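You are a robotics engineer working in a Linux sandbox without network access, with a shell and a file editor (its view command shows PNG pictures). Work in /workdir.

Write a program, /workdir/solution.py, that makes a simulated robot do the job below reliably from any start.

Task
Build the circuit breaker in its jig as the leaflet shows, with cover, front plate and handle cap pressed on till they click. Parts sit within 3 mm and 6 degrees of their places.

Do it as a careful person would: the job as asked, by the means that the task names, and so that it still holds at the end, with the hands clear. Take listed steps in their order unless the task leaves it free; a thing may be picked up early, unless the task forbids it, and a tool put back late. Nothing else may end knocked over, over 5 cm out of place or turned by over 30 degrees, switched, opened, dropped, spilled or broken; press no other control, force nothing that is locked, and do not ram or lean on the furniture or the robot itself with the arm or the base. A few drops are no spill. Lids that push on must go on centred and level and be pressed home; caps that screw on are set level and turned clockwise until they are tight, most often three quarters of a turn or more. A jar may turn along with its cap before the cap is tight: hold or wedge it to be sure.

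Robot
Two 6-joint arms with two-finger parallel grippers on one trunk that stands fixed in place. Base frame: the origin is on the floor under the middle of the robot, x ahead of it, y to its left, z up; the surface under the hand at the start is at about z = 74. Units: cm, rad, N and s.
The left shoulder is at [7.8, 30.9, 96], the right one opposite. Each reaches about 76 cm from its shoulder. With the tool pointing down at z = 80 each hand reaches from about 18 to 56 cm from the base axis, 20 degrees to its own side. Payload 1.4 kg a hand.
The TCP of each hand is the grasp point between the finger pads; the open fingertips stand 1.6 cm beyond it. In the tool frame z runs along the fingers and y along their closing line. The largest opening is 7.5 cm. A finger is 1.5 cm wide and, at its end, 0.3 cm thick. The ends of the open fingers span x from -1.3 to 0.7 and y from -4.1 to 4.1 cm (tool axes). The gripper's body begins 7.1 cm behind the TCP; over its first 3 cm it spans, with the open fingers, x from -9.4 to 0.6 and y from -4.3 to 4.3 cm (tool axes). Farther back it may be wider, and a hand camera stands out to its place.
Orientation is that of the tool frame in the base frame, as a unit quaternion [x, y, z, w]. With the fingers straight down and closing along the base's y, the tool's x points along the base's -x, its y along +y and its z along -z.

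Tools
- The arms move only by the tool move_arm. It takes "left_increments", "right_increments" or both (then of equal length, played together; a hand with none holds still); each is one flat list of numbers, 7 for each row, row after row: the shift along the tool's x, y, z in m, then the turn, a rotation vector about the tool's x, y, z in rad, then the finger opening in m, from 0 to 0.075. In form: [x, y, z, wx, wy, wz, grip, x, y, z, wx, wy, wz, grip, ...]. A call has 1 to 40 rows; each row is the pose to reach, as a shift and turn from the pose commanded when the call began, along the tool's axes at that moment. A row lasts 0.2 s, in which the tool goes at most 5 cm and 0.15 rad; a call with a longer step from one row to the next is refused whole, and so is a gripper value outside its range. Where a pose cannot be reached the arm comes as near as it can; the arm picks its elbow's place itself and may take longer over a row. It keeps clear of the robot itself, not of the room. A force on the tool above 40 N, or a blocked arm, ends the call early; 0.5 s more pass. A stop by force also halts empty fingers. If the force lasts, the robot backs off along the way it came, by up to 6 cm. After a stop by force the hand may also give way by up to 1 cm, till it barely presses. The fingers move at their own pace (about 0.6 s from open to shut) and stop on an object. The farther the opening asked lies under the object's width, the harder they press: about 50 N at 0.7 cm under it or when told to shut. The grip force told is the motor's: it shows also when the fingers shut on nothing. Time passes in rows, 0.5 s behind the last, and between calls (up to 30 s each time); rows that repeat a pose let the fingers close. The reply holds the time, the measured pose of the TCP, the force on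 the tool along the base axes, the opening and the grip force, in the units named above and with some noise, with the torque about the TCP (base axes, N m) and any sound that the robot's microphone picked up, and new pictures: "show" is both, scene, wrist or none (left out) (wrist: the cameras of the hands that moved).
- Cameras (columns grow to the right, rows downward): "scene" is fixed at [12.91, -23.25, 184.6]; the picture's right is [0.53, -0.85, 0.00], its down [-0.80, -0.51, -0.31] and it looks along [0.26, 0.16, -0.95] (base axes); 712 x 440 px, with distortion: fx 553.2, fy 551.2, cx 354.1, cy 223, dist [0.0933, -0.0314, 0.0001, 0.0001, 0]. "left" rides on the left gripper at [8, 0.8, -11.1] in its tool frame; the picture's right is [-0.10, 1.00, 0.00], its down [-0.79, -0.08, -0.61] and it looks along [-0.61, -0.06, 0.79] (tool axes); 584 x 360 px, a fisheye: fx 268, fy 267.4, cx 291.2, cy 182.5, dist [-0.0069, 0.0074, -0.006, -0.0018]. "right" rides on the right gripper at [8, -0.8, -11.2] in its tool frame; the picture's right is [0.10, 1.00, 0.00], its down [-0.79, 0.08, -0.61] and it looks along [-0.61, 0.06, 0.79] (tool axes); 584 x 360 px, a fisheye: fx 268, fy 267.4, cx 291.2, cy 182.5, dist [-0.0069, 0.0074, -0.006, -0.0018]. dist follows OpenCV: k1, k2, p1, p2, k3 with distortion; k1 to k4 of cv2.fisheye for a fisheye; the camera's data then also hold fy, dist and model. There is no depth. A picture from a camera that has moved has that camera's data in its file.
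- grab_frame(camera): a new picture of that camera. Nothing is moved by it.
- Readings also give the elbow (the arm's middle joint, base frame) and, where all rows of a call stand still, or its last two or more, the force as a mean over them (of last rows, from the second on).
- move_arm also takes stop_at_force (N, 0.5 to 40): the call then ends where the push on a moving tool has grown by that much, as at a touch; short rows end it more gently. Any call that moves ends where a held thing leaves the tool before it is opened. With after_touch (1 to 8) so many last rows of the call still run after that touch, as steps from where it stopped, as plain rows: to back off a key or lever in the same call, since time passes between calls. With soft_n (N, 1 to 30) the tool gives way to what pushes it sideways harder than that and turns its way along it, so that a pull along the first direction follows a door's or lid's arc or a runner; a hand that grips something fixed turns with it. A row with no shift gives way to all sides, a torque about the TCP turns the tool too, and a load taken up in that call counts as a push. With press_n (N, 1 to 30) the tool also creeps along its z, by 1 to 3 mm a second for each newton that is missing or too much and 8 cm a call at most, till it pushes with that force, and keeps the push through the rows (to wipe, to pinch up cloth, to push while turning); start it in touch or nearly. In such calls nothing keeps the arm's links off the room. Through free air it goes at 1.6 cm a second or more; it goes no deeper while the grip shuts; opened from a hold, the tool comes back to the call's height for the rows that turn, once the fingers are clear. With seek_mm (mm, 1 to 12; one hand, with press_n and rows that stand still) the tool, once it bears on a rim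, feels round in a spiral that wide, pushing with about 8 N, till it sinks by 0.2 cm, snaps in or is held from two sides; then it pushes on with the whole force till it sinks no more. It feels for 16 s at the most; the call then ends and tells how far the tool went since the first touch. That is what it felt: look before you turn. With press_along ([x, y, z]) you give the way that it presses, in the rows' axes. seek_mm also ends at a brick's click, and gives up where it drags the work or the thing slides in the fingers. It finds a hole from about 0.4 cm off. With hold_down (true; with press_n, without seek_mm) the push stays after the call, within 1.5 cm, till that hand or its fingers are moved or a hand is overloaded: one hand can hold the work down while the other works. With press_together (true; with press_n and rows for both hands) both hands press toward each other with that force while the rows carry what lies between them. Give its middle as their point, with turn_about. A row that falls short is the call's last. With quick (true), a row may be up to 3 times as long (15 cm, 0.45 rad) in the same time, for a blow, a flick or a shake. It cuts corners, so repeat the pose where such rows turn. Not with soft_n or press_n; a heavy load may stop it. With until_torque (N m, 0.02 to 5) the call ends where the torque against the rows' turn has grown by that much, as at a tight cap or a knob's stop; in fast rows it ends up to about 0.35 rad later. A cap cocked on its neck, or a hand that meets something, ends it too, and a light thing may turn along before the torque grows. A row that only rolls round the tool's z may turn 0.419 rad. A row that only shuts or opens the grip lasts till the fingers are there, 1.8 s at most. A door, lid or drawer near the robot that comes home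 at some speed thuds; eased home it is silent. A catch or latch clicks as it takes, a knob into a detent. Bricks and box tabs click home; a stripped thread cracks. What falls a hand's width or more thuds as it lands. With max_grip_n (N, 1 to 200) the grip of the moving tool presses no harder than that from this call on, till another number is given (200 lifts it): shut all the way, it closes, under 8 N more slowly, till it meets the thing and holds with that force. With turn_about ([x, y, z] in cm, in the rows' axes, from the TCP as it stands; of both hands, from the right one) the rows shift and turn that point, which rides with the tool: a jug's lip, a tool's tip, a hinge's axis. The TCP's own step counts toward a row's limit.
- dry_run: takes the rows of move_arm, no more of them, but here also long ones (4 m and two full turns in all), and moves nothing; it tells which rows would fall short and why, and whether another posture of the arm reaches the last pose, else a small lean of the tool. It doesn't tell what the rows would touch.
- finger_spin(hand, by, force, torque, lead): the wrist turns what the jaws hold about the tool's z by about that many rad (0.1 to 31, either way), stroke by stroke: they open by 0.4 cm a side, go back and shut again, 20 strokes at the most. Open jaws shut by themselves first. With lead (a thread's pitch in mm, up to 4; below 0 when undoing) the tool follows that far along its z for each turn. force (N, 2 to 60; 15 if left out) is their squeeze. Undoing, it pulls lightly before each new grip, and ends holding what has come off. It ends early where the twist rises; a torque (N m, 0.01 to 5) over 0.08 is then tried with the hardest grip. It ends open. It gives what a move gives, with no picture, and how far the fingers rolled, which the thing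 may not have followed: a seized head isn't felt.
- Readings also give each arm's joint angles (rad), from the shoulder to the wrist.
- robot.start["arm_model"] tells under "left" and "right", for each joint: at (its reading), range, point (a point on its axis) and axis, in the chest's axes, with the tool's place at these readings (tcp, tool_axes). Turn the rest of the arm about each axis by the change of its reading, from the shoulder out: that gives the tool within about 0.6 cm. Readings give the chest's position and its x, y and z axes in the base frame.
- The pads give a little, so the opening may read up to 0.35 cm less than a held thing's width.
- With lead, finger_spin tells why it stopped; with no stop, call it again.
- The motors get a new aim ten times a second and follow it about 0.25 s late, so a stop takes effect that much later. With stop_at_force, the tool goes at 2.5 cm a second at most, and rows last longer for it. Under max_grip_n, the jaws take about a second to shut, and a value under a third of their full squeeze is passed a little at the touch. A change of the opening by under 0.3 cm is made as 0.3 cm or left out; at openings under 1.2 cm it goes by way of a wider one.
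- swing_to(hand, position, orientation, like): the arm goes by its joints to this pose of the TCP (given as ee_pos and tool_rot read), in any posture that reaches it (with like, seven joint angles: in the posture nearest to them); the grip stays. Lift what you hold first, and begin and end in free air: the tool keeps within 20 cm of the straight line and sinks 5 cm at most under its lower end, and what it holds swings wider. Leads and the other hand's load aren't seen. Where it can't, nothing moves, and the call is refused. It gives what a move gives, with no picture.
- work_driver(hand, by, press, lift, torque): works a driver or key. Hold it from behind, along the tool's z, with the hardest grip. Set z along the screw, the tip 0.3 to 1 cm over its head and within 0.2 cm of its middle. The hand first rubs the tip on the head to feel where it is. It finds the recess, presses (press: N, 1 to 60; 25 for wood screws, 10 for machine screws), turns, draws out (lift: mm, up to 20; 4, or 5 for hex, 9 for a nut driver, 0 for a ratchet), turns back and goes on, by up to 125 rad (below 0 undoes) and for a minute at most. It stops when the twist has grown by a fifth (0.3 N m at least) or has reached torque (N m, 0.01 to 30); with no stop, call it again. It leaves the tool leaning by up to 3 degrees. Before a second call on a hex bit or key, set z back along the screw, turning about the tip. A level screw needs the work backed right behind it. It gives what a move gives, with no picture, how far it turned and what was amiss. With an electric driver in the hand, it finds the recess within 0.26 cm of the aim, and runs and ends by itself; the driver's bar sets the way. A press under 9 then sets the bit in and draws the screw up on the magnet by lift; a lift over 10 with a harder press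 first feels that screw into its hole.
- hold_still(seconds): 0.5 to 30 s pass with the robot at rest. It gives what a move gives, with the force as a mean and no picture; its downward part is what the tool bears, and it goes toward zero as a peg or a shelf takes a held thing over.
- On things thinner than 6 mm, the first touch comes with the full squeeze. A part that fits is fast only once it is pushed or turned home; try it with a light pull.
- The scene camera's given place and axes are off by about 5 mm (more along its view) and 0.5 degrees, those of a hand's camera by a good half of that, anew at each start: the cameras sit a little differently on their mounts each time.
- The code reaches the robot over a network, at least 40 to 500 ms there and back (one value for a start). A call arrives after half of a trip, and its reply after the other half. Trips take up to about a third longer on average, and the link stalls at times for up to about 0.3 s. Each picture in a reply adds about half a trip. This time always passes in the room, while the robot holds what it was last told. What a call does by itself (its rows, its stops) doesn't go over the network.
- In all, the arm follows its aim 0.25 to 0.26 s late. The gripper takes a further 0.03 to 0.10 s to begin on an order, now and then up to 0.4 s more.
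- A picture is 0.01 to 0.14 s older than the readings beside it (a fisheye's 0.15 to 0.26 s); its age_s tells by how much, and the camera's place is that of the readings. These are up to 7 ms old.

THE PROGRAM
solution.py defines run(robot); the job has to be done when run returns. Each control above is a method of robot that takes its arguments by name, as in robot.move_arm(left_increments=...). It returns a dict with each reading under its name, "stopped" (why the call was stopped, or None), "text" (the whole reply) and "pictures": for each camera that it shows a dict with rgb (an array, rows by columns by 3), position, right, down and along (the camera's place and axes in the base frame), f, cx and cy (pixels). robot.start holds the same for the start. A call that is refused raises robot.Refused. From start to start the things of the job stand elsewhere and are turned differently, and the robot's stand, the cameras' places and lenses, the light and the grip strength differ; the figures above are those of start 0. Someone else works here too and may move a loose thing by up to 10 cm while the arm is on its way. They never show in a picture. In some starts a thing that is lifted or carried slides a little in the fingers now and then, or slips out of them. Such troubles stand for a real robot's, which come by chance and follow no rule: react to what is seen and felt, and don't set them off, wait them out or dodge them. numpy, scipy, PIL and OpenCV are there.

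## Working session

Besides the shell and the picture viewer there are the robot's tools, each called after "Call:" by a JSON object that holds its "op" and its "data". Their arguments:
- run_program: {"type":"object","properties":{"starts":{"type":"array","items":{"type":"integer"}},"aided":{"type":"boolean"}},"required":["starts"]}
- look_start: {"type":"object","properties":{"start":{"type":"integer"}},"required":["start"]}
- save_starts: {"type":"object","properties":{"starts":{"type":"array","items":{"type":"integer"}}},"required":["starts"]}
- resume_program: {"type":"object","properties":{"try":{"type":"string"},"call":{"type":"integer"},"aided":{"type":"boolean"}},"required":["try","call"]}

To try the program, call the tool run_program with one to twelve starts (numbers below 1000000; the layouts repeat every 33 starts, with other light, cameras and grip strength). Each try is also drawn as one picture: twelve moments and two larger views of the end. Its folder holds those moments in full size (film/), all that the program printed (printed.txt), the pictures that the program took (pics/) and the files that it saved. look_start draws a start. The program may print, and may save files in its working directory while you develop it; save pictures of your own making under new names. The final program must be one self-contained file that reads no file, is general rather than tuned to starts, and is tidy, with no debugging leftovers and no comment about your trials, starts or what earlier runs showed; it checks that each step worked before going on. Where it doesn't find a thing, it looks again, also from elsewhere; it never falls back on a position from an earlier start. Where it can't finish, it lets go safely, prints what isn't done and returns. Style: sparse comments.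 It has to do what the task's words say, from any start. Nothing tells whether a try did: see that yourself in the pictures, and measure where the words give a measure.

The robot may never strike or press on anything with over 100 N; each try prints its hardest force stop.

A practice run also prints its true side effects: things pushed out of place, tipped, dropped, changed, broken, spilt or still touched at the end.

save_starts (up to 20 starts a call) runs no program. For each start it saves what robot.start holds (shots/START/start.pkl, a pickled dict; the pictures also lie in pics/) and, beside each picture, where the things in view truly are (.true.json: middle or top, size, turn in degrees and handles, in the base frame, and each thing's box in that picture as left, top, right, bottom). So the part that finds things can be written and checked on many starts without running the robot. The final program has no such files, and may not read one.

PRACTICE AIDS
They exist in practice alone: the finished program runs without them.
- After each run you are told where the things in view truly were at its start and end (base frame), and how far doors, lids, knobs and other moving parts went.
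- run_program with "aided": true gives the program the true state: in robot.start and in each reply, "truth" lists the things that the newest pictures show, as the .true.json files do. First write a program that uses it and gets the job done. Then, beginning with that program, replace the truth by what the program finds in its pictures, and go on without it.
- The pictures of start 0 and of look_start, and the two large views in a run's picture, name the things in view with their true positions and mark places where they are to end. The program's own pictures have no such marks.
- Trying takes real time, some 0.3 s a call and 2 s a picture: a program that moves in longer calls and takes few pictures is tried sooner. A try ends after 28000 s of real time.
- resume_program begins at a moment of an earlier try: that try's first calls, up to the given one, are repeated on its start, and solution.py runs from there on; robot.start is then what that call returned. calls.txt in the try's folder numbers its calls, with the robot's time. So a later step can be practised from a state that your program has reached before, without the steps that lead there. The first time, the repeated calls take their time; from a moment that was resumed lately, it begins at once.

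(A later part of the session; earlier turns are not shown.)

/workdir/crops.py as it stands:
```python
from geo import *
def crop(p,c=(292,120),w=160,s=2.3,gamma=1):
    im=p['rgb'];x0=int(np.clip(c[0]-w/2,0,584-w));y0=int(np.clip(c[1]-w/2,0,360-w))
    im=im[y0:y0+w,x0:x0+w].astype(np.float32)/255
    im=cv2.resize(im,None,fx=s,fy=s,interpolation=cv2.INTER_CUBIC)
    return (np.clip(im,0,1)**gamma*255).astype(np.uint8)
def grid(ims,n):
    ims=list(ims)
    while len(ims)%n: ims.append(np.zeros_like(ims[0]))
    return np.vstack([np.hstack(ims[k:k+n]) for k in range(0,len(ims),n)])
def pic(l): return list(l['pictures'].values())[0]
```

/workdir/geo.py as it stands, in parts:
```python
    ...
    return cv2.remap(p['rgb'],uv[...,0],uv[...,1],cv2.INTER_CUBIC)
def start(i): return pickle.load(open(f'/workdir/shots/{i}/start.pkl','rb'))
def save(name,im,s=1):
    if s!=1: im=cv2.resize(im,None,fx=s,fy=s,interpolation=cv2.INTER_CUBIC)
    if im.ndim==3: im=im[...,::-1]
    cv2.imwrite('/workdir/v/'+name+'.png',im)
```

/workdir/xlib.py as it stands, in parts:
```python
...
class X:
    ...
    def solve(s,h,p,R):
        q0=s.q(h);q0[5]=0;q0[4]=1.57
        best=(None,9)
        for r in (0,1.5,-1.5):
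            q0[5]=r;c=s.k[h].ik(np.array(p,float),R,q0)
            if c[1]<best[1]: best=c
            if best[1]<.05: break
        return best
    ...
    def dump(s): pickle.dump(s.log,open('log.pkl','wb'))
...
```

View /workdir/v/a.png

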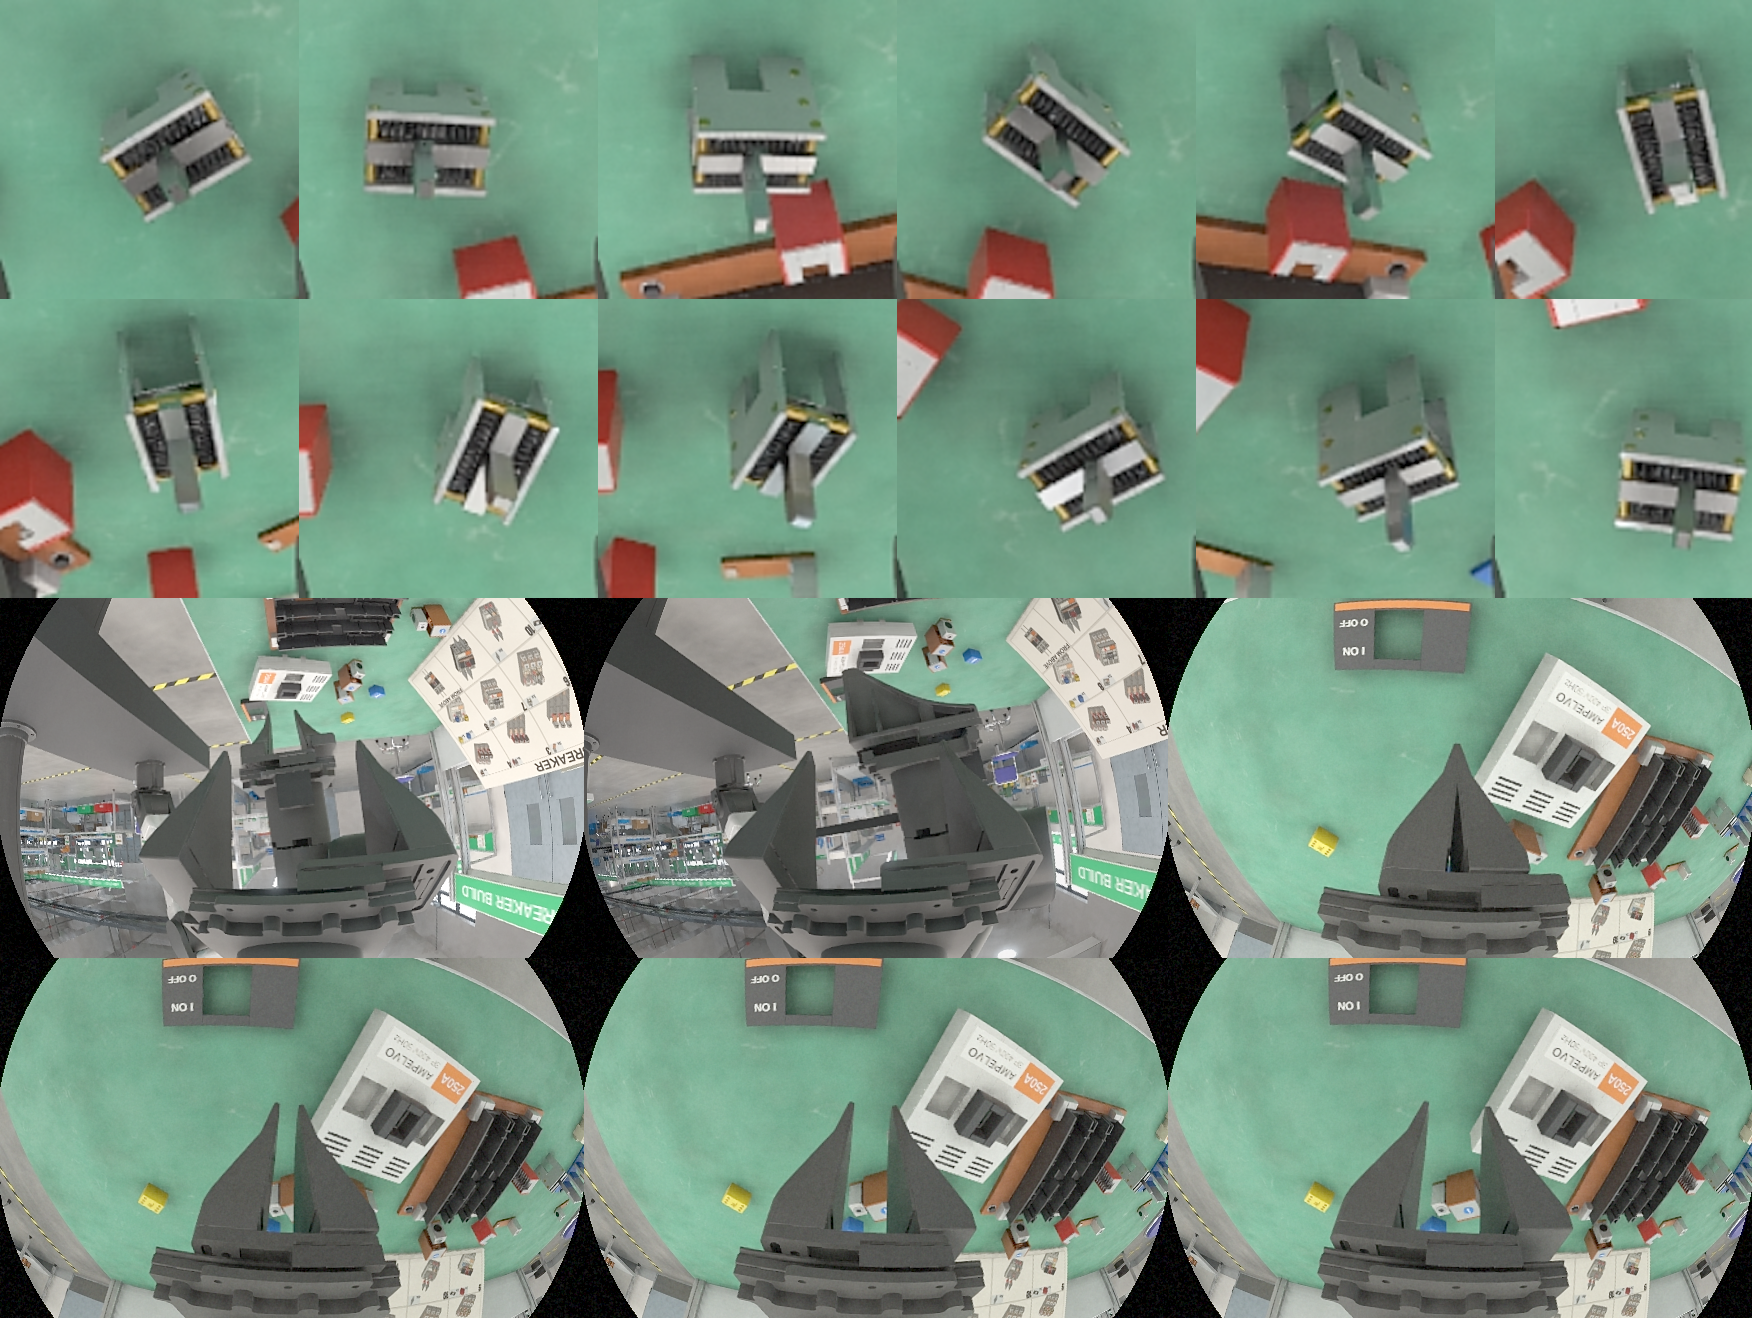

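```bash
cd /workdir; python3 -c "
from crops import *
L=pickle.load(open('runs/007_start37/log.pkl','rb'))
J=[l for l in L if l['tag']=='jig']
for i,l in enumerate(J): print(i,np.round(pic(l)['position']).astype(int).tolist(),end=' ')
def f(im): 
    im=cv2.resize(im[0:280,132:452],None,fx=2.9,fy=2.9,interpolation=cv2.INTER_LANCZOS4)/255
    return (np.clip(im*2.0,0,1)**.8*255).astype(np.uint8)
save('a',grid([f(pic(J[k])['rgb']) for k in (9,10,22,25)],2))
G=[pic(l)['rgb'] for l in L if l['tag']=='grip']
save('b',np.hstack([(np.clip(G[0][90:230,220:360]/255*2,0,1)**.8*255).astype(np.uint8),(np.clip(G[1][50:190,245:405]/255*2,0,1)**.8*255).astype(np.uint8)]),4)
"
```

```text
0 [38, 2, 95] 1 [41, -1, 98] 2 [42, 9, 101] 3 [34, 0, 94] 4 [39, 4, 92] 5 [39, -2, 98] 6 [35, 4, 99] 7 [40, 6, 91] 8 [32, -3, 93] 9 [36, -3, 91] 10 [31, -4, 99] 11 [36, -3, 90] 12 [33, -9, 95] 13 [37, -12, 90] 14 [33, -13, 100] 15 [38, -13, 90] 16 [38, -13, 95] 17 [45, -18, 91] 18 [41, -19, 99] 19 [47, -20, 91] 20 [42, -13, 94] 21 [53, -18, 91] 22 [43, -8, 98] 23 [49, -19, 100] 24 [57, -20, 90] 25 [46, -10, 93] 26 [45, -7, 99] 27 [56, -14, 101] 28 [46, -1, 96] 29 [45, -3, 99] 30 [43, 2, 96] 31 [47, 9, 92] 32 [43, 9, 100] 33 [49, 11, 91] 34 [39, 5, 93] 35 [34, 5, 99] 36 [40, 6, 91] 37 [35, -4, 93] 38 [36, -5, 91] 39 [33, -9, 96] 40 [37, -12, 95] 41 [41, -8, 98] 
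```

View /workdir/v/a.png

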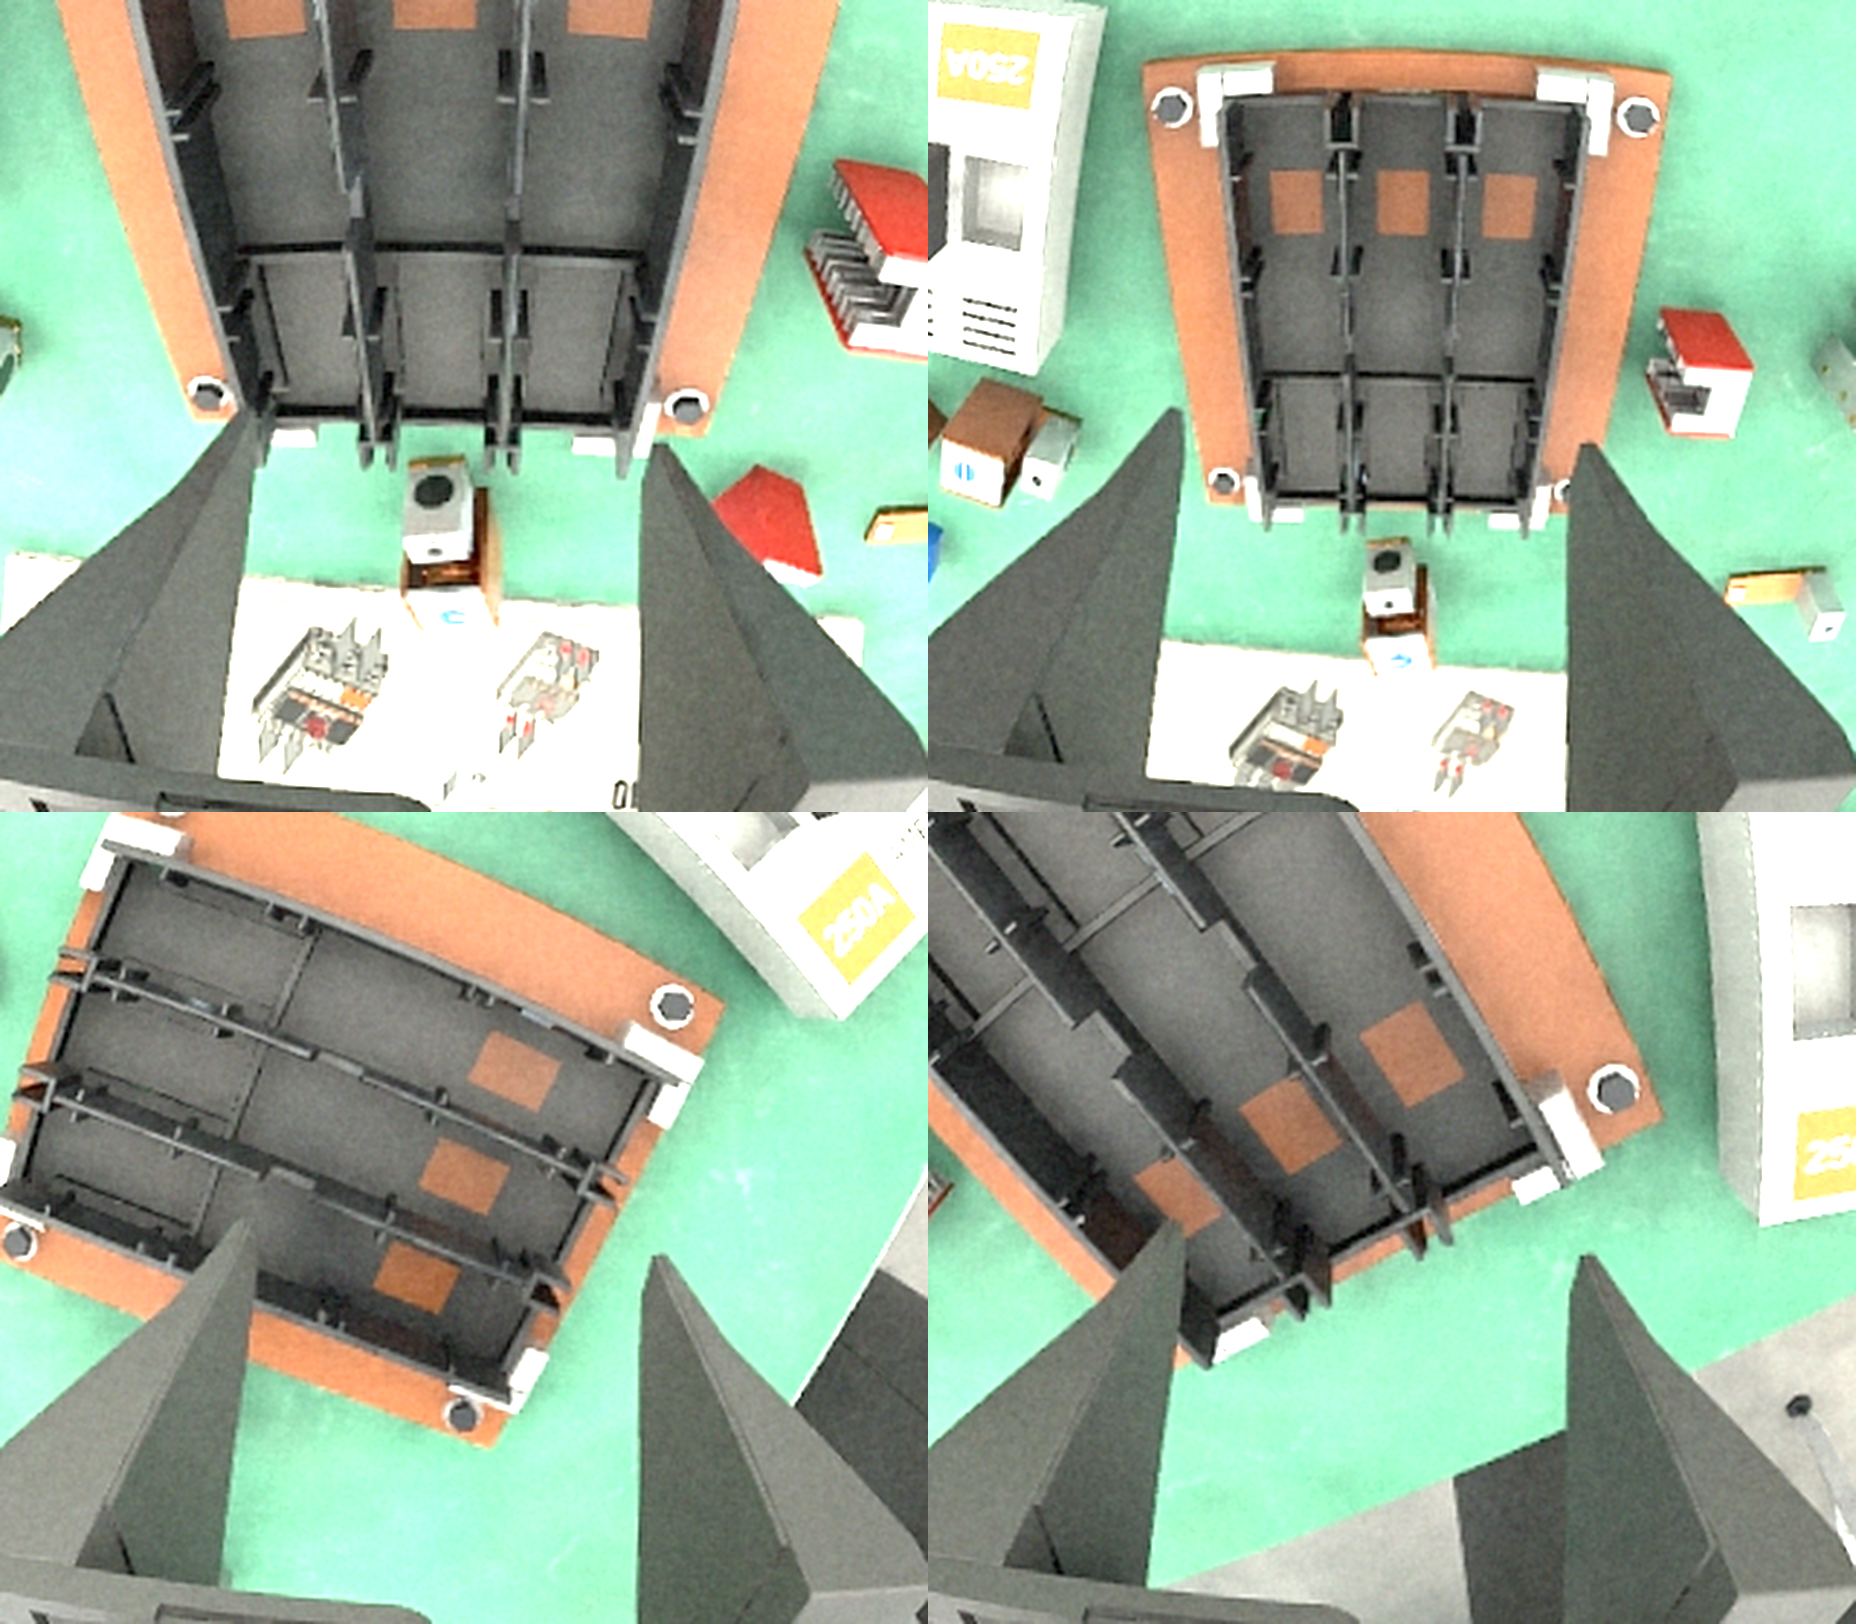

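View /workdir/v/b.png

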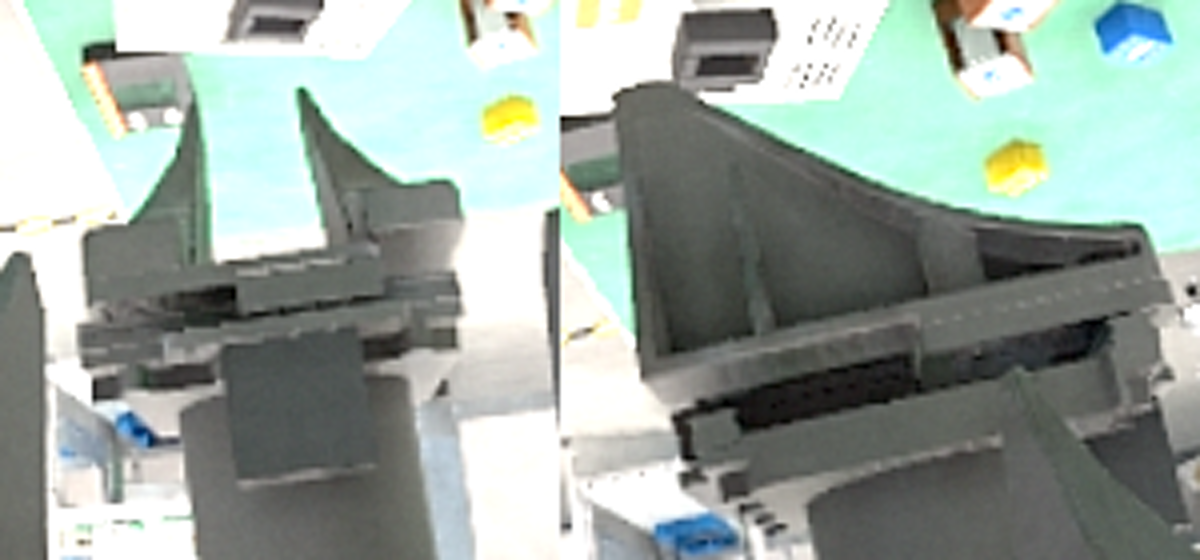

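```bash
cd /workdir
mkdir -p src; cat > src/a_base.py <<'E'
import itertools

import cv2
import numpy as np
from scipy.spatial import ConvexHull
from scipy.spatial.transform import Rotation

EX, EY, EZ = np.eye(3)


# ---------------------------------------------------------------- geometry (cm, rad)

def skew(v):
    return np.array([[0, -v[2], v[1]], [v[2], 0, -v[0]], [-v[1], v[0], 0]])


def rot(v):
    angle = np.sqrt(np.dot(v, v))
    if angle < 1e-12:
        return np.eye(3)
    k = skew(np.asarray(v) / angle)
    return np.eye(3) + np.sin(angle) * k + (1 - np.cos(angle)) * k @ k


def rotvec(r):
    v = np.array([r[2, 1] - r[1, 2], r[0, 2] - r[2, 0], r[1, 0] - r[0, 1]]) / 2
    s, c = np.sqrt(v @ v), (r[0, 0] + r[1, 1] + r[2, 2] - 1) / 2
    if c < -0.99:
        return Rotation.from_matrix(r).as_rotvec()
    return v if s < 1e-9 else v * np.arctan2(s, c) / s


def pose(p=(0, 0, 0), r=None):
    t = np.eye(4)
    t[:3, 3] = p
    if r is not None:
        t[:3, :3] = r
    return t


def turn(axis, degrees):
    return pose(r=rot(axis * np.radians(degrees)))


def inv(t):
    return pose(-t[:3, :3].T @ t[:3, 3], t[:3, :3].T)


def apply(t, points):
    return np.asarray(points, float) @ t[:3, :3].T + t[:3, 3]


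def twist(d):
    return pose(d[:3], rot(d[3:]))


def untwist(t):
    return np.r_[t[:3, 3], rotvec(t[:3, :3])]


def shifted(t, d):
    return pose(t[:3, 3] + d, t[:3, :3])


def heading(t):
    return np.degrees(np.arctan2(t[1, 0] - t[0, 1], t[0, 0] + t[1, 1]))


def tilt(t):
    return np.degrees(np.arccos(np.clip(t[2, 2], -1, 1)))


def wrap(degrees):
    return (degrees + 180) % 360 - 180


def norm(v):
    return float(np.linalg.norm(v))

E
cat > src/b_shape.py <<'E'

# ---------------------------------------------------------------- shapes

PAINT = {  # colour of an upper face and of a side face, with the mat as it is given here
    'mat': ((100, 160, 130), (100, 160, 130)), 'board': ((160, 100, 72), (85, 55, 38)),
    'black': ((68, 68, 70), (36, 38, 38)), 'hole': ((45, 46, 48), (25, 30, 28)),
    'steel': ((185, 188, 192), (120, 130, 126)), 'copper': ((195, 122, 72), (115, 80, 40)),
    'red': ((195, 62, 60), (130, 40, 36)), 'brown': ((150, 95, 62), (110, 72, 42)),
    'cream': ((205, 198, 178), (145, 148, 122)), 'white': ((215, 215, 215), (160, 172, 165)),
    'orange': ((235, 130, 70), (150, 85, 40)), 'blue': ((60, 115, 205), (30, 75, 140)),
    'yellow': ((235, 210, 65), (165, 155, 35)), 'grey': ((150, 155, 165), (100, 108, 114)),
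    'mirror': ((175, 178, 178), (105, 135, 115)), 'slate': ((84, 84, 88), (36, 40, 40)),
    'brass': ((175, 155, 65), (130, 120, 50)), 'stack': ((110, 112, 114), (85, 92, 90)),
    'finger': ((65, 66, 66), (60, 64, 62)),
}
PAINTS = list(PAINT)
TONES = np.array(list(PAINT.values()), np.float32)
FINGER = PAINTS.index('finger')


def box(paint, x0, x1, y0, y1, z0, z1):
    return paint, np.array(list(itertools.product((x0, x1), (y0, y1), (z0, z1))), float)


def patch(paint, x0, x1, y0, y1, z):
    return box(paint, x0, x1, y0, y1, z - 0.01, z + 0.01)


def peg(paint, centre, radius, length, axis=2, sides=8):
    a = (np.arange(sides) + 0.5) * 2 * np.pi / sides
    ring = [(radius * np.cos(t), radius * np.sin(t), h) for h in (0, length) for t in a]
    return paint, np.roll(np.array(ring), axis + 1, axis=1) + centre


def mirrored(solids, axis=1):
    return solids + [(paint, v * (1 - 2 * np.eye(3)[axis])) for paint, v in solids]


def spread(solids, offsets):
    return [(paint, v + o) for o in offsets for paint, v in solids]


class Shape:
    """A thing made of painted convex solids."""

    def __init__(self, solids, step=0.25):
        planes, first, paints, ends, sides, points, base = [], [], [], [], [], [], 0
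        for paint, v in solids:
            faces = []
            for eq in ConvexHull(v).equations:
                if not any(np.abs(eq - f).max() < 1e-6 for f in faces):
                    faces.append(eq)
            faces = np.array(faces)
            on = np.abs(v @ faces[:, :3].T + faces[:, 3]) < 1e-6
            size = np.ptp(v, axis=0)
            thin = int(np.argmin(size))
            for i, j in itertools.combinations(range(len(v)), 2):
                shared = np.flatnonzero(on[i] & on[j])
                doubled = size[thin] < 0.05 and min(v[i, thin], v[j, thin]) < v[:, thin].mean()
                if len(shared) == 2 and not doubled and paint != 'finger':
                    ends.append((base + i, base + j))
                    sides.append(shared + len(planes) if size[thin] >= 0.05 else (-1, -1))
            first.append(len(planes))
            planes += list(faces)
            paints += [PAINTS.index(paint)] * len(faces)
            points.append(v)
            base += len(v)
        self.solids, self.points = points, np.vstack(points)
        self.planes, self.first, self.paints = np.array(planes, np.float32), np.array(first), np.array(paints)
        self.owner = np.searchsorted(self.first, np.arange(len(planes)), 'right') - 1
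        self.lo, self.hi = self.points.min(0), self.points.max(0)
        self.centre, self.radius = (self.lo + self.hi) / 2, norm(self.hi - self.lo) / 2
        marks = []
        for (i, j), faces in zip(ends, sides):
            n = int(norm(self.points[i] - self.points[j]) / step + 0.4)
            marks += [(i, j, *faces, (k + 0.5) / n) for k in range(n)]
        marks = np.array(marks).reshape(-1, 5)
        self.ends, self.sides, self.share = marks[:, :2].astype(int), marks[:, 2:4].astype(int), marks[:, 4:]
        a, b = self.points[self.ends[:, 0]], self.points[self.ends[:, 1]]
        self.marks = a + (b - a) * self.share
        self.tangents = (b - a) / np.linalg.norm(b - a, axis=1, keepdims=True)

    def cast(self, origin, rays):
        """Distance to the first face along each ray (own frame), and that face."""
        gap = self.planes[:, :3] @ origin.astype(np.float32) + self.planes[:, 3]
        slope = self.planes[:, :3] @ rays.T.astype(np.float32)
        slope[np.abs(slope) < 1e-7] = 1e-7
        t = -gap[:, None] / slope
        entering = np.where(slope < 0, t, np.float32(-1e6))
        enter = np.maximum.reduceat(entering, self.first)
        leave = np.minimum.reduceat(np.where(slope > 0, t, np.float32(1e6)), self.first)
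        enter[(enter > leave) | (enter < 0)] = np.inf
        solid, each = enter.argmin(0), np.arange(len(rays))
        entering[self.owner[:, None] != solid] = -1e7
        return enter[solid, each], entering.argmax(0)


def cast(things, origin, rays):
    """Depth, paint, upward part of the normal and thing met by each ray; the mat where none is met."""
    n = len(rays)
    depth, paint, which = np.full(n, 1e4), np.zeros(n, int), np.full(n, -1)
    normal = np.tile(EZ, (n, 1))
    for k, (shape, t) in enumerate(things):
        to = apply(t, shape.centre) - origin
        near = np.flatnonzero(to @ to - np.maximum(rays @ to, 0) ** 2 < shape.radius ** 2)
        for part in np.array_split(near, len(near) // 2000 + 1) if len(near) else ():
            d, face = shape.cast(apply(inv(t), origin), rays[part] @ t[:3, :3])
            hit = d < depth[part]
            i, face = part[hit], face[hit]
            depth[i], paint[i], which[i] = d[hit], shape.paints[face], k
            normal[i] = shape.planes[face, :3] @ t[:3, :3].T
    return depth, paint, normal, which


def tone(paint, normal):
    up = np.clip(normal[:, 2:], 0, 1)
    return TONES[paint, 0] * up + TONES[paint, 1] * (1 - up)

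E
cat > src/d_view.py <<'E'

# ---------------------------------------------------------------- pictures

class View:
    """A picture with the place of its camera (columns: right, down, along)."""

    def __init__(self, picture):
        self.focal = np.array([picture['f'], picture['fy']], float)
        self.middle = np.array([picture['cx'], picture['cy']], float)
        self.dist, self.fisheye = np.array(picture['dist'], float), picture['model'] == 'fisheye'
        axes = np.array([picture['right'], picture['down'], picture['along']], float).T
        self.told = pose(picture['position'], Rotation.from_matrix(axes).as_matrix())
        self.place = self.told
        rgb = picture['rgb'].astype(np.float32)
        r, g, b = rgb[::3, ::3].reshape(-1, 3).T
        mat = (g > 1.2 * r) & (g > 1.05 * b) & (g > 50)
        gain = TONES[0, 0] / np.percentile(np.c_[r, g, b][mat], 60, axis=0) if mat.sum() > 200 else 1
        self.rgb = cv2.GaussianBlur((rgb * gain).astype(np.float32), (0, 0), 0.6)

    def bend(self, r):
        k = self.dist
        if self.fisheye:
            return r * (1 + r ** 2 * (k[0] + r ** 2 * (k[1] + r ** 2 * (k[2] + r ** 2 * k[3]))))
        r = np.tan(np.minimum(r, 0.95))
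        return r * (1 + r ** 2 * (k[0] + r ** 2 * (k[1] + r ** 2 * k[4])))

    def lens(self, p):
        side = np.maximum(np.hypot(p[:, 0], p[:, 1]), 1e-9)
        angle = np.minimum(np.arctan2(side, p[:, 2]), 1.45)
        return p[:, :2] * (self.bend(angle) / side)[:, None] * self.focal + self.middle

    def pixels(self, points):
        return self.lens(apply(inv(self.place), np.reshape(points, (-1, 3))))

    def rays(self, uv):
        d = (np.reshape(uv, (-1, 2)) - self.middle) / self.focal
        r = np.maximum(np.hypot(d[:, 0], d[:, 1]), 1e-9)
        angles = np.linspace(0, 1.45 if self.fisheye else 0.95, 600)
        a = np.interp(r, self.bend(angles), angles)
        return np.c_[d * (np.sin(a) / r)[:, None], np.cos(a)] @ self.place[:3, :3].T

    def inside(self, uv, margin=4):
        h, w = self.rgb.shape[:2]
        ok = (uv > margin).all(-1) & (uv[..., 0] < w - 1 - margin) & (uv[..., 1] < h - 1 - margin)
        return ok & (np.linalg.norm(uv - self.middle, axis=-1) < 282 - margin) if self.fisheye else ok

    def sample(self, uv, image=None):
        uv = uv.astype(np.float32)
        image = self.rgb if image is None else image
        return cv2.remap(image, uv[..., 0], uv[..., 1], cv2.INTER_LINEAR, borderMode=cv2.BORDER_REPLICATE)


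class Outline:
    """The edges of one of the things that a view should show, and the change of colour across them."""

    def __init__(self, view, things, k):
        shape, t = things[k]
        self.view, eye = view, view.place[:3, 3]
        facing = np.r_[shape.planes[:, :3] @ apply(inv(t), eye) + shape.planes[:, 3] > 0, True]
        i = np.flatnonzero(facing[shape.sides].any(1))
        points = apply(t, shape.marks[i])
        uv = view.pixels(points)
        along = (view.pixels(points + shape.tangents[i] @ t[:3, :3].T * 0.01) - uv) * 100
        length = np.linalg.norm(along, axis=1)
        far = np.linalg.norm(points - eye, axis=1)
        scale = view.focal[0] / far
        ok = view.inside(uv) & (length > 0.3 * scale)
        i, uv, far, length, along = i[ok], uv[ok], far[ok], length[ok], along[ok]
        across = along[:, ::-1] * (1, -1) / length[:, None]
        ok = cast(things, eye, view.rays(uv))[0] > far - 0.06
        i, uv, far, length, across = i[ok], uv[ok], far[ok], length[ok], across[ok]
        met = [cast(things, eye, view.rays(uv + across * s)) for s in (-1.3, 1.3, -3.5, 3.5)]
        change = tone(*met[1][1:3]) - tone(*met[0][1:3])
        contrast = np.linalg.norm(change, axis=1)
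        ok = (contrast > 30) & ((met[0][3] == k) | (met[1][3] == k))
        for depth, paint, _, _ in met:
            ok &= (paint != FINGER) | (depth > far)
        self.index, self.across = i[ok], across[ok]
        self.marks, self.contrast = shape.marks[self.index], contrast[ok]
        self.change = change[ok] / contrast[ok, None]
        self.weight = np.minimum(length[ok] / 12, 1)

    def measure(self, t, reach):
        """Offsets of the seen edges in pixels, their weights, and how they vary with a twist of the thing."""
        view, n = self.view, self.across
        if not len(n):
            return np.zeros(0), np.zeros(0), np.zeros((0, 6))
        local = inv(view.place) @ t
        p = apply(local, self.marks)
        uv = view.lens(p)
        s = np.arange(-reach - 1.5, reach + 1.6, 0.5)
        line = uv[:, None] + n[:, None] * s[:, None]
        along = n[:, None, ::-1] * (1.2, -1.2)
        profile = (view.sample(line) + view.sample(line + along) + view.sample(line - along)) / 3
        slope = profile[:, 4:] - profile[:, :-4]
        match = (slope * self.change[:, None]).sum(2)
        match = match * np.clip(match / (np.linalg.norm(slope, axis=2) + 1e-6), 0, 1) ** 2
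        mid, s = match[:, 1:-1], s[3:-3]
        peak = (mid >= match[:, :-2]) & (mid > match[:, 2:])
        fit = np.minimum(mid / self.contrast[:, None], 0.55) * np.exp(-0.5 * (s / reach) ** 2) * peak
        j, each = fit.argmax(1), np.arange(len(n))
        a, b, c = match[each, j], match[each, j + 1], match[each, j + 2]
        offset = s[j] + 0.25 * (a - c) / np.minimum(a - 2 * b + c, -1e-6)
        found = (fit[each, j] > 0.08) & (b > 9)
        weight = found * self.weight * np.clip(b / 35, 0, 1) ** 2
        grad = np.stack([((view.lens(p + local[:3, k] * 0.01) - uv) * n).sum(1) * 100 for k in range(3)], 1)
        self.found = found
        return np.where(found, offset, 0), weight, np.c_[grad, np.cross(self.marks, grad)]

E
cat > dev.py <<'E'
import pickle,sys,os,glob,json,time
for f in sorted(glob.glob('/workdir/src/*.py')): exec(compile(open(f).read(),f,'exec'))
np.set_printoptions(precision=3,suppress=True,linewidth=170)
def load(run): return pickle.load(open(glob.glob(f'/workdir/runs/{run:03d}_*/log.pkl')[0],'rb'))
def pic(l): return list(l['pictures'].values())[0]
def start(i): return pickle.load(open(f'/workdir/shots/{i}/start.pkl','rb'))
def save(name,im): cv2.imwrite(f'/workdir/v/{name}.png',np.clip(im,0,255).astype(np.uint8)[...,::-1])
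def grid(ims,n):
    ims=list(ims)
    while len(ims)%n: ims.append(np.zeros_like(ims[0]))
    return np.vstack([np.hstack(ims[k:k+n]) for k in range(0,len(ims),n)])
def overlay(view,things,ks=None,c=None,w=160,size=460,gamma=.75,text='',reach=2):
    ks=range(len(things)) if ks is None else ks
    if c is None: c=view.pixels(apply(things[ks[0]][1],things[ks[0]][0].centre))[0]
    s=size/w;o=np.array(c)-w/2
    M=np.array([[s,0,-o[0]*s],[0,s,-o[1]*s]])
    im=cv2.warpAffine(view.rgb,M,(size,size),flags=cv2.INTER_CUBIC)
    im=np.ascontiguousarray((np.clip(im/255,0,1)**gamma*255).astype(np.uint8))
    for k in ks:
        if not len(things[k][0].marks): continue
        ol=Outline(view,things,k);off,wt,_=ol.measure(things[k][1],reach)
        uv=(view.pixels(apply(things[k][1],ol.marks))-o)*s
        for u,f,ww in zip(uv,off,wt):
            cv2.circle(im,(int(u[0]*16),int(u[1]*16)),16,(255,0,255) if ww==0 or abs(f)>1 else (0,255,255),-1,cv2.LINE_AA,4)
    cv2.putText(im,str(text),(3,14),0,.5,(255,255,0),1)
    return im
E
cat > jigm.py <<'E'
from dev import *
JP=dict(px=9.25,py=8.25,pz=.8,bx=8.0,by=7.2,br=.7,bh=.5,hx=8.25,hy=5.25,top=4.0,wall=.3,floor=1.2,cx=8.9,cy=5.9,ci=6.3,cj=3.5,cz=2.0,c1=-5.8,c2=-3.6,cw=.85,dv=1.75,dw=.15,end=1.8,n0=-1.1,n1=.5,nz=2.9)
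def jig(p):
    g=type('P',(),p)
    s=[box('board',-g.px,g.px,-g.py,g.py,0,g.pz),box('black',-g.hx+.01,g.hx-.01,-g.hy+.01,g.hy-.01,g.pz,g.floor)]
    s+=mirrored(mirrored([peg('steel',(g.bx,g.by,g.pz),g.br,.1,sides=12),peg('hole',(g.bx,g.by,g.pz),.45,g.bh,sides=6),
        box('steel',g.ci,g.cx,g.hy+.02,g.cy,g.pz,g.cz),box('steel',g.hx+.02,g.cx,g.cj,g.hy+.02,g.pz,g.cz)]),0)
    s+=mirrored([box('black',-g.hx,g.hx,g.hy-g.wall,g.hy,g.pz,g.top),box('black',-g.hx+1.3,g.n0,g.dv-g.dw,g.dv+g.dw,g.pz,g.top),box('black',g.n1,g.hx-1.3,g.dv-g.dw,g.dv+g.dw,g.pz,g.top),box('black',g.n0,g.n1,g.dv-g.dw,g.dv+g.dw,g.pz,g.nz)])
    s+=mirrored([box('black',g.hx-.3,g.hx,-g.hy+g.wall,g.hy-g.wall,g.pz,g.end)],0)
    s+=spread([patch('board',g.c1,g.c2,-g.cw,g.cw,g.floor)],[(0,-3.5,0),(0,0,0),(0,3.5,0)])
    return s
def fingers(opening):
    tip=[(x,y,1.6) for x in (-.9,.7) for y in (0,.3)]
    mid=[(x,y,-2.5) for x in (-4,.7) for y in (0,1.3)]
    root=[(x,y,-6.0) for x in (-9.4,.7) for y in (0,3.0)]
    f=[('finger',np.array(tip+mid,float)),('finger',np.array(mid+root,float))]
    return mirrored(spread(f,[(0,opening/2,0)]))+[box('finger',-9.4,.8,-7,7,-11,-6)]
def tool_of(l,h): return pose(*l['pose'][h])
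E
cat > /tmp/t.py <<'E'
import sys; sys.path.insert(0,'/workdir')
from jigm import *
L=[l for l in load(7) if l['tag']=='jig']
J=Shape(jig(JP),.4);ims=[]
for k in (2,10,22,25,30,35):
    v=View(pic(L[k]));h=list(L[k]['pictures'])[0]
    ims.append(overlay(v,[(J,pose((45,-5,74))),(Shape(fingers(7.5)),tool_of(L[k],h))],[0],c=(292,140),w=340,size=600))
save('a',grid(ims,3))
E
python3 /tmp/t.py
```

```text
(no output)
```

View /workdir/v/a.png

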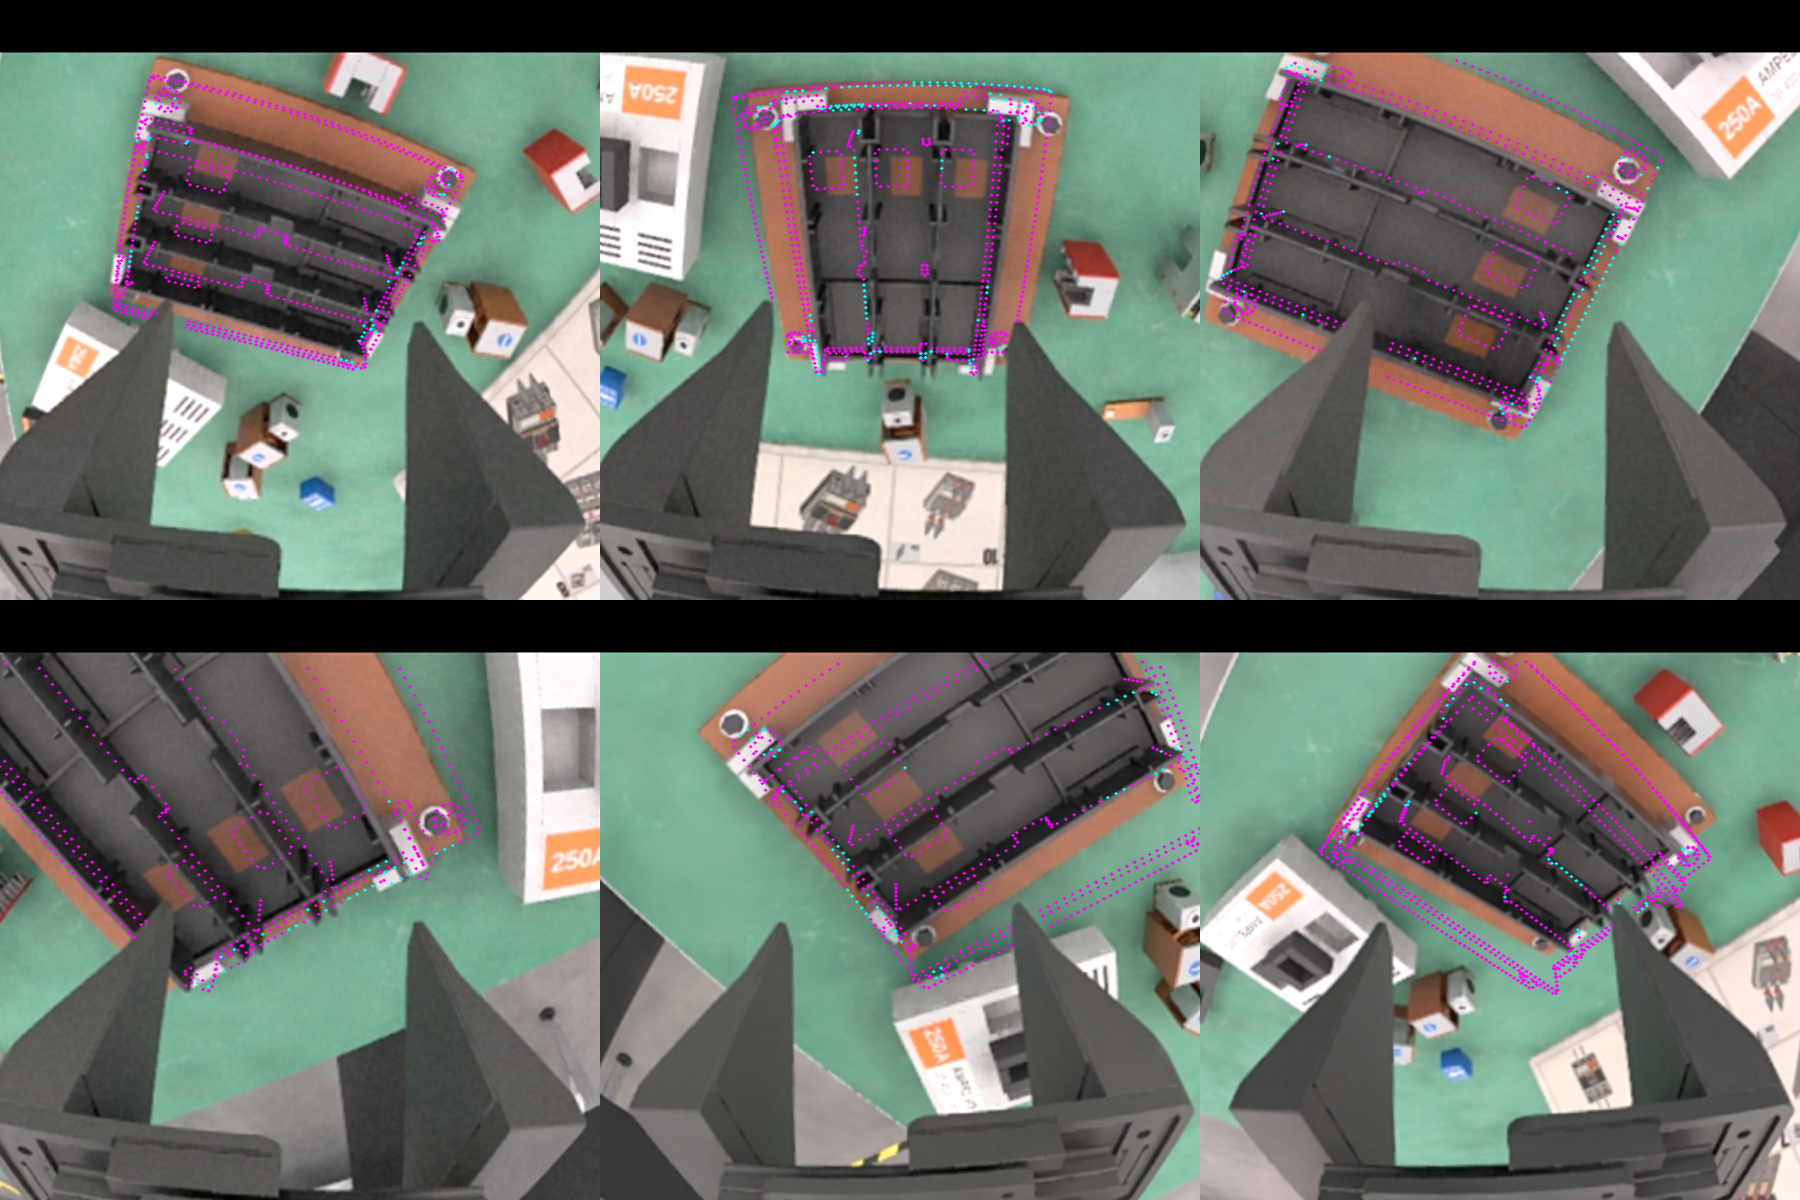

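```bash
cd /workdir; cat > ba.py <<'E'
from jigm import *
def refine(view,things,k,reaches=(8,5,3,2),sig=(2,2,2,.1,.1,.1),T0=None):
    things=list(things);sh,T=things[k];T0=T if T0 is None else T0;W=np.diag(1/np.array(sig)**2)
    for n,r in enumerate(reaches):
        if n%2==0: things[k]=(sh,T);ol=Outline(view,things,k)
        off,w,J=ol.measure(T,r);d=np.zeros(6);e0=untwist(inv(T0)@T)
        for it in range(6):
            e=off-J@d;ww=w/(1+(e/(r*(.6 if it<2 else .25)))**2)**2/(r*.5)**2
            d=np.linalg.solve(J.T@(ww[:,None]*J)+W,J.T@(ww*off)-W@e0)
        T=T@twist(d)
    off,w,J=ol.measure(T,2)
    return T,float(((np.abs(off)<1)*(w>0)*ol.weight).sum()/max(ol.weight.sum(),1))
def bundle(build,P,obs,free,rounds=(4,3,2,2),step=.3,sigP=.3,sig=(2,2,2,.1,.1,.1),sigs={}):
    """obs: list of dict(view,T,others); returns new P"""
    P=dict(P);P0=dict(P)
    for r in rounds:
        sh=Shape(build(P),step);D=[]
        for n in free:
            Q=dict(P);Q[n]+=1e-3;dv=(np.vstack([v for _,v in build(Q)])-sh.points)/1e-3
            D.append(dv[sh.ends[:,0]]*(1-sh.share)+dv[sh.ends[:,1]]*sh.share)
        D=np.array(D).reshape(len(free),len(sh.marks),3);M=[]
        for o in obs:
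            ol=Outline(o['view'],[(sh,o['T'])]+o['others'],0);off,w,J=ol.measure(o['T'],r)
            M.append((off,w,J,np.einsum('pnk,nk->np',D[:,ol.index],J[:,:3])));o['ol']=ol
        dp=np.zeros(len(free));ds=[np.zeros(6) for o in obs]
        sp=np.array([sigs.get(n,sigP) for n in free])
        for it in range(6):
            A=np.diag(1/sp**2);b=-np.array([P[n]-P0[n] for n in free])/sp**2;K=[]
            for (off,w,J,G),d,o in zip(M,ds,obs):
                e=off-J@d-G@dp;ww=w/(1+(e/(r*(.6 if it<2 else .3)))**2)**2
                W=np.diag(1/np.array(o.get('sig',sig))**2);e0=untwist(inv(o['T0'])@o['T']) if 'T0' in o else np.zeros(6)
                H=np.linalg.inv(J.T@(ww[:,None]*J)+W);B=J.T@(ww[:,None]*G);g=J.T@(ww*off)-W@e0
                A+=G.T@(ww[:,None]*G)-B.T@H@B;b+=G.T@(ww*off)-B.T@H@g;K.append((H,B,g));o['cov']=H
            dp=np.linalg.solve(A,b);ds=[H@(g-B@dp) for H,B,g in K]
        for n,x in zip(free,dp): P[n]+=x
        for o,d in zip(obs,ds): o['T']=o['T']@twist(d)
        es=[(off-J@d-G@dp)[w>0] for (off,w,J,G),d in zip(M,ds)]
        for o,e,m in zip(obs,es,M): o['score']=(np.abs(e)<1).sum()/max(len(m[0]),1)
        print('reach',r,'median',np.median(np.abs(np.concatenate(es))).round(3),'inl',np.mean([o['score'] for o in obs]).round(2))
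    sd=np.sqrt(np.diag(np.linalg.inv(A)))
    print(', '.join(f"{n}={P[n]:.2f}"+('?' if s>.04 else '') for n,s in zip(free,sd)))
    return P
E
cat > /tmp/t.py <<'E'
import sys; sys.path.insert(0,'/workdir')
from ba import *
L=[l for l in load(7) if l['tag']=='jig']
J=Shape(jig(JP),.6);F=Shape(fingers(7.5));obs=[]
t=time.time()
for k,l in enumerate(L):
    v=View(pic(l));h=list(l['pictures'])[0];oth=[(F,tool_of(l,h))]
    starts=[(0,0,0),(0,1,0)] if h=='right' else [(0,0,0),(0,2,0),(-1,2.5,0),(0,3,0)]
    T,s=max((refine(v,[(J,pose(np.array((45,-5,74))+d))]+oth,0,(20,14,10,7,5,3)) for d in starts),key=lambda a:a[1])
    obs.append(dict(view=v,T=T,others=oth,h=h,q=l['q'][h],tool=tool_of(l,h),s=s))
print(time.time()-t,[round(o['s'],2) for o in obs])
P=bundle(jig,JP,obs,[n for n in JP if n not in ('hy',)],rounds=(6,5,4,3,3,2,2),step=.4)
print([round(o['score'],2) for o in obs])
for o in obs: o.pop('ol')
pickle.dump((P,obs),open('/workdir/jigfit.pkl','wb'))
J=Shape(jig(P),.4)
save('a',grid([overlay(obs[k]['view'],[(J,obs[k]['T'])]+obs[k]['others'],[0],c=(292,125),w=250,size=600) for k in (2,10,22,25,30,35)],3))
E
python3 /tmp/t.py
```

```text
5.876501560211182 [0.43, 0.52, 0.6, 0.48, 0.52, 0.53, 0.5, 0.5, 0.41, 0.59, 0.51, 0.5, 0.48, 0.45, 0.52, 0.52, 0.47, 0.45, 0.57, 0.63, 0.47, 0.45, 0.55, 0.6, 0.5, 0.49, 0.57, 0.57, 0.57, 0.62, 0.5, 0.5, 0.56, 0.58, 0.51, 0.48, 0.54, 0.6, 0.57, 0.4, 0.52, 0.49]
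reach 6 median 0.39 inl 0.7
reach 5 median 0.325 inl 0.77
reach 4 median 0.32 inl 0.77
reach 3 median 0.296 inl 0.76
reach 3 median 0.287 inl 0.77
reach 2 median 0.253 inl 0.77
reach 2 median 0.251 inl 0.77
px=9.46, py=8.32, pz=0.84, bx=7.90, by=7.30, br=0.68, bh=0.60, hx=8.27, top=3.64, wall=0.27, floor=1.36, cx=9.11, cy=6.12, ci=6.79, cj=3.89, cz=2.08, c1=-5.61, c2=-3.40, cw=0.80, dv=1.71, dw=0.10, end=1.98, n0=-0.63, n1=0.64, nz=2.37
[np.float64(0.75), np.float64(0.86), np.float64(0.79), np.float64(0.79), np.float64(0.71), np.float64(0.85), np.float64(0.8), np.float64(0.63), np.float64(0.75), np.float64(0.82), np.float64(0.78), np.float64(0.8), np.float64(0.77), np.float64(0.71), np.float64(0.82), np.float64(0.72), np.float64(0.78), np.float64(0.72), np.float64(0.79), np.float64(0.69), np.float64(0.78), np.float64(0.77), np.float64(0.84), np.float64(0.81), np.float64(0.72), np.float64(0.77), np.float64(0.82), np.float64(0.8), np.float64(0.86), np.float64(0.87), np.float64(0.78), np.float64(0.71), np.float64(0.79), np.float64(0.72), np.float64(0.72), np.float64(0.76), np.float64(0.61), np.float64(0.84), np.float64(0.8), np.float64(0.76), np.float64(0.79), np.float64(0.83)]
```

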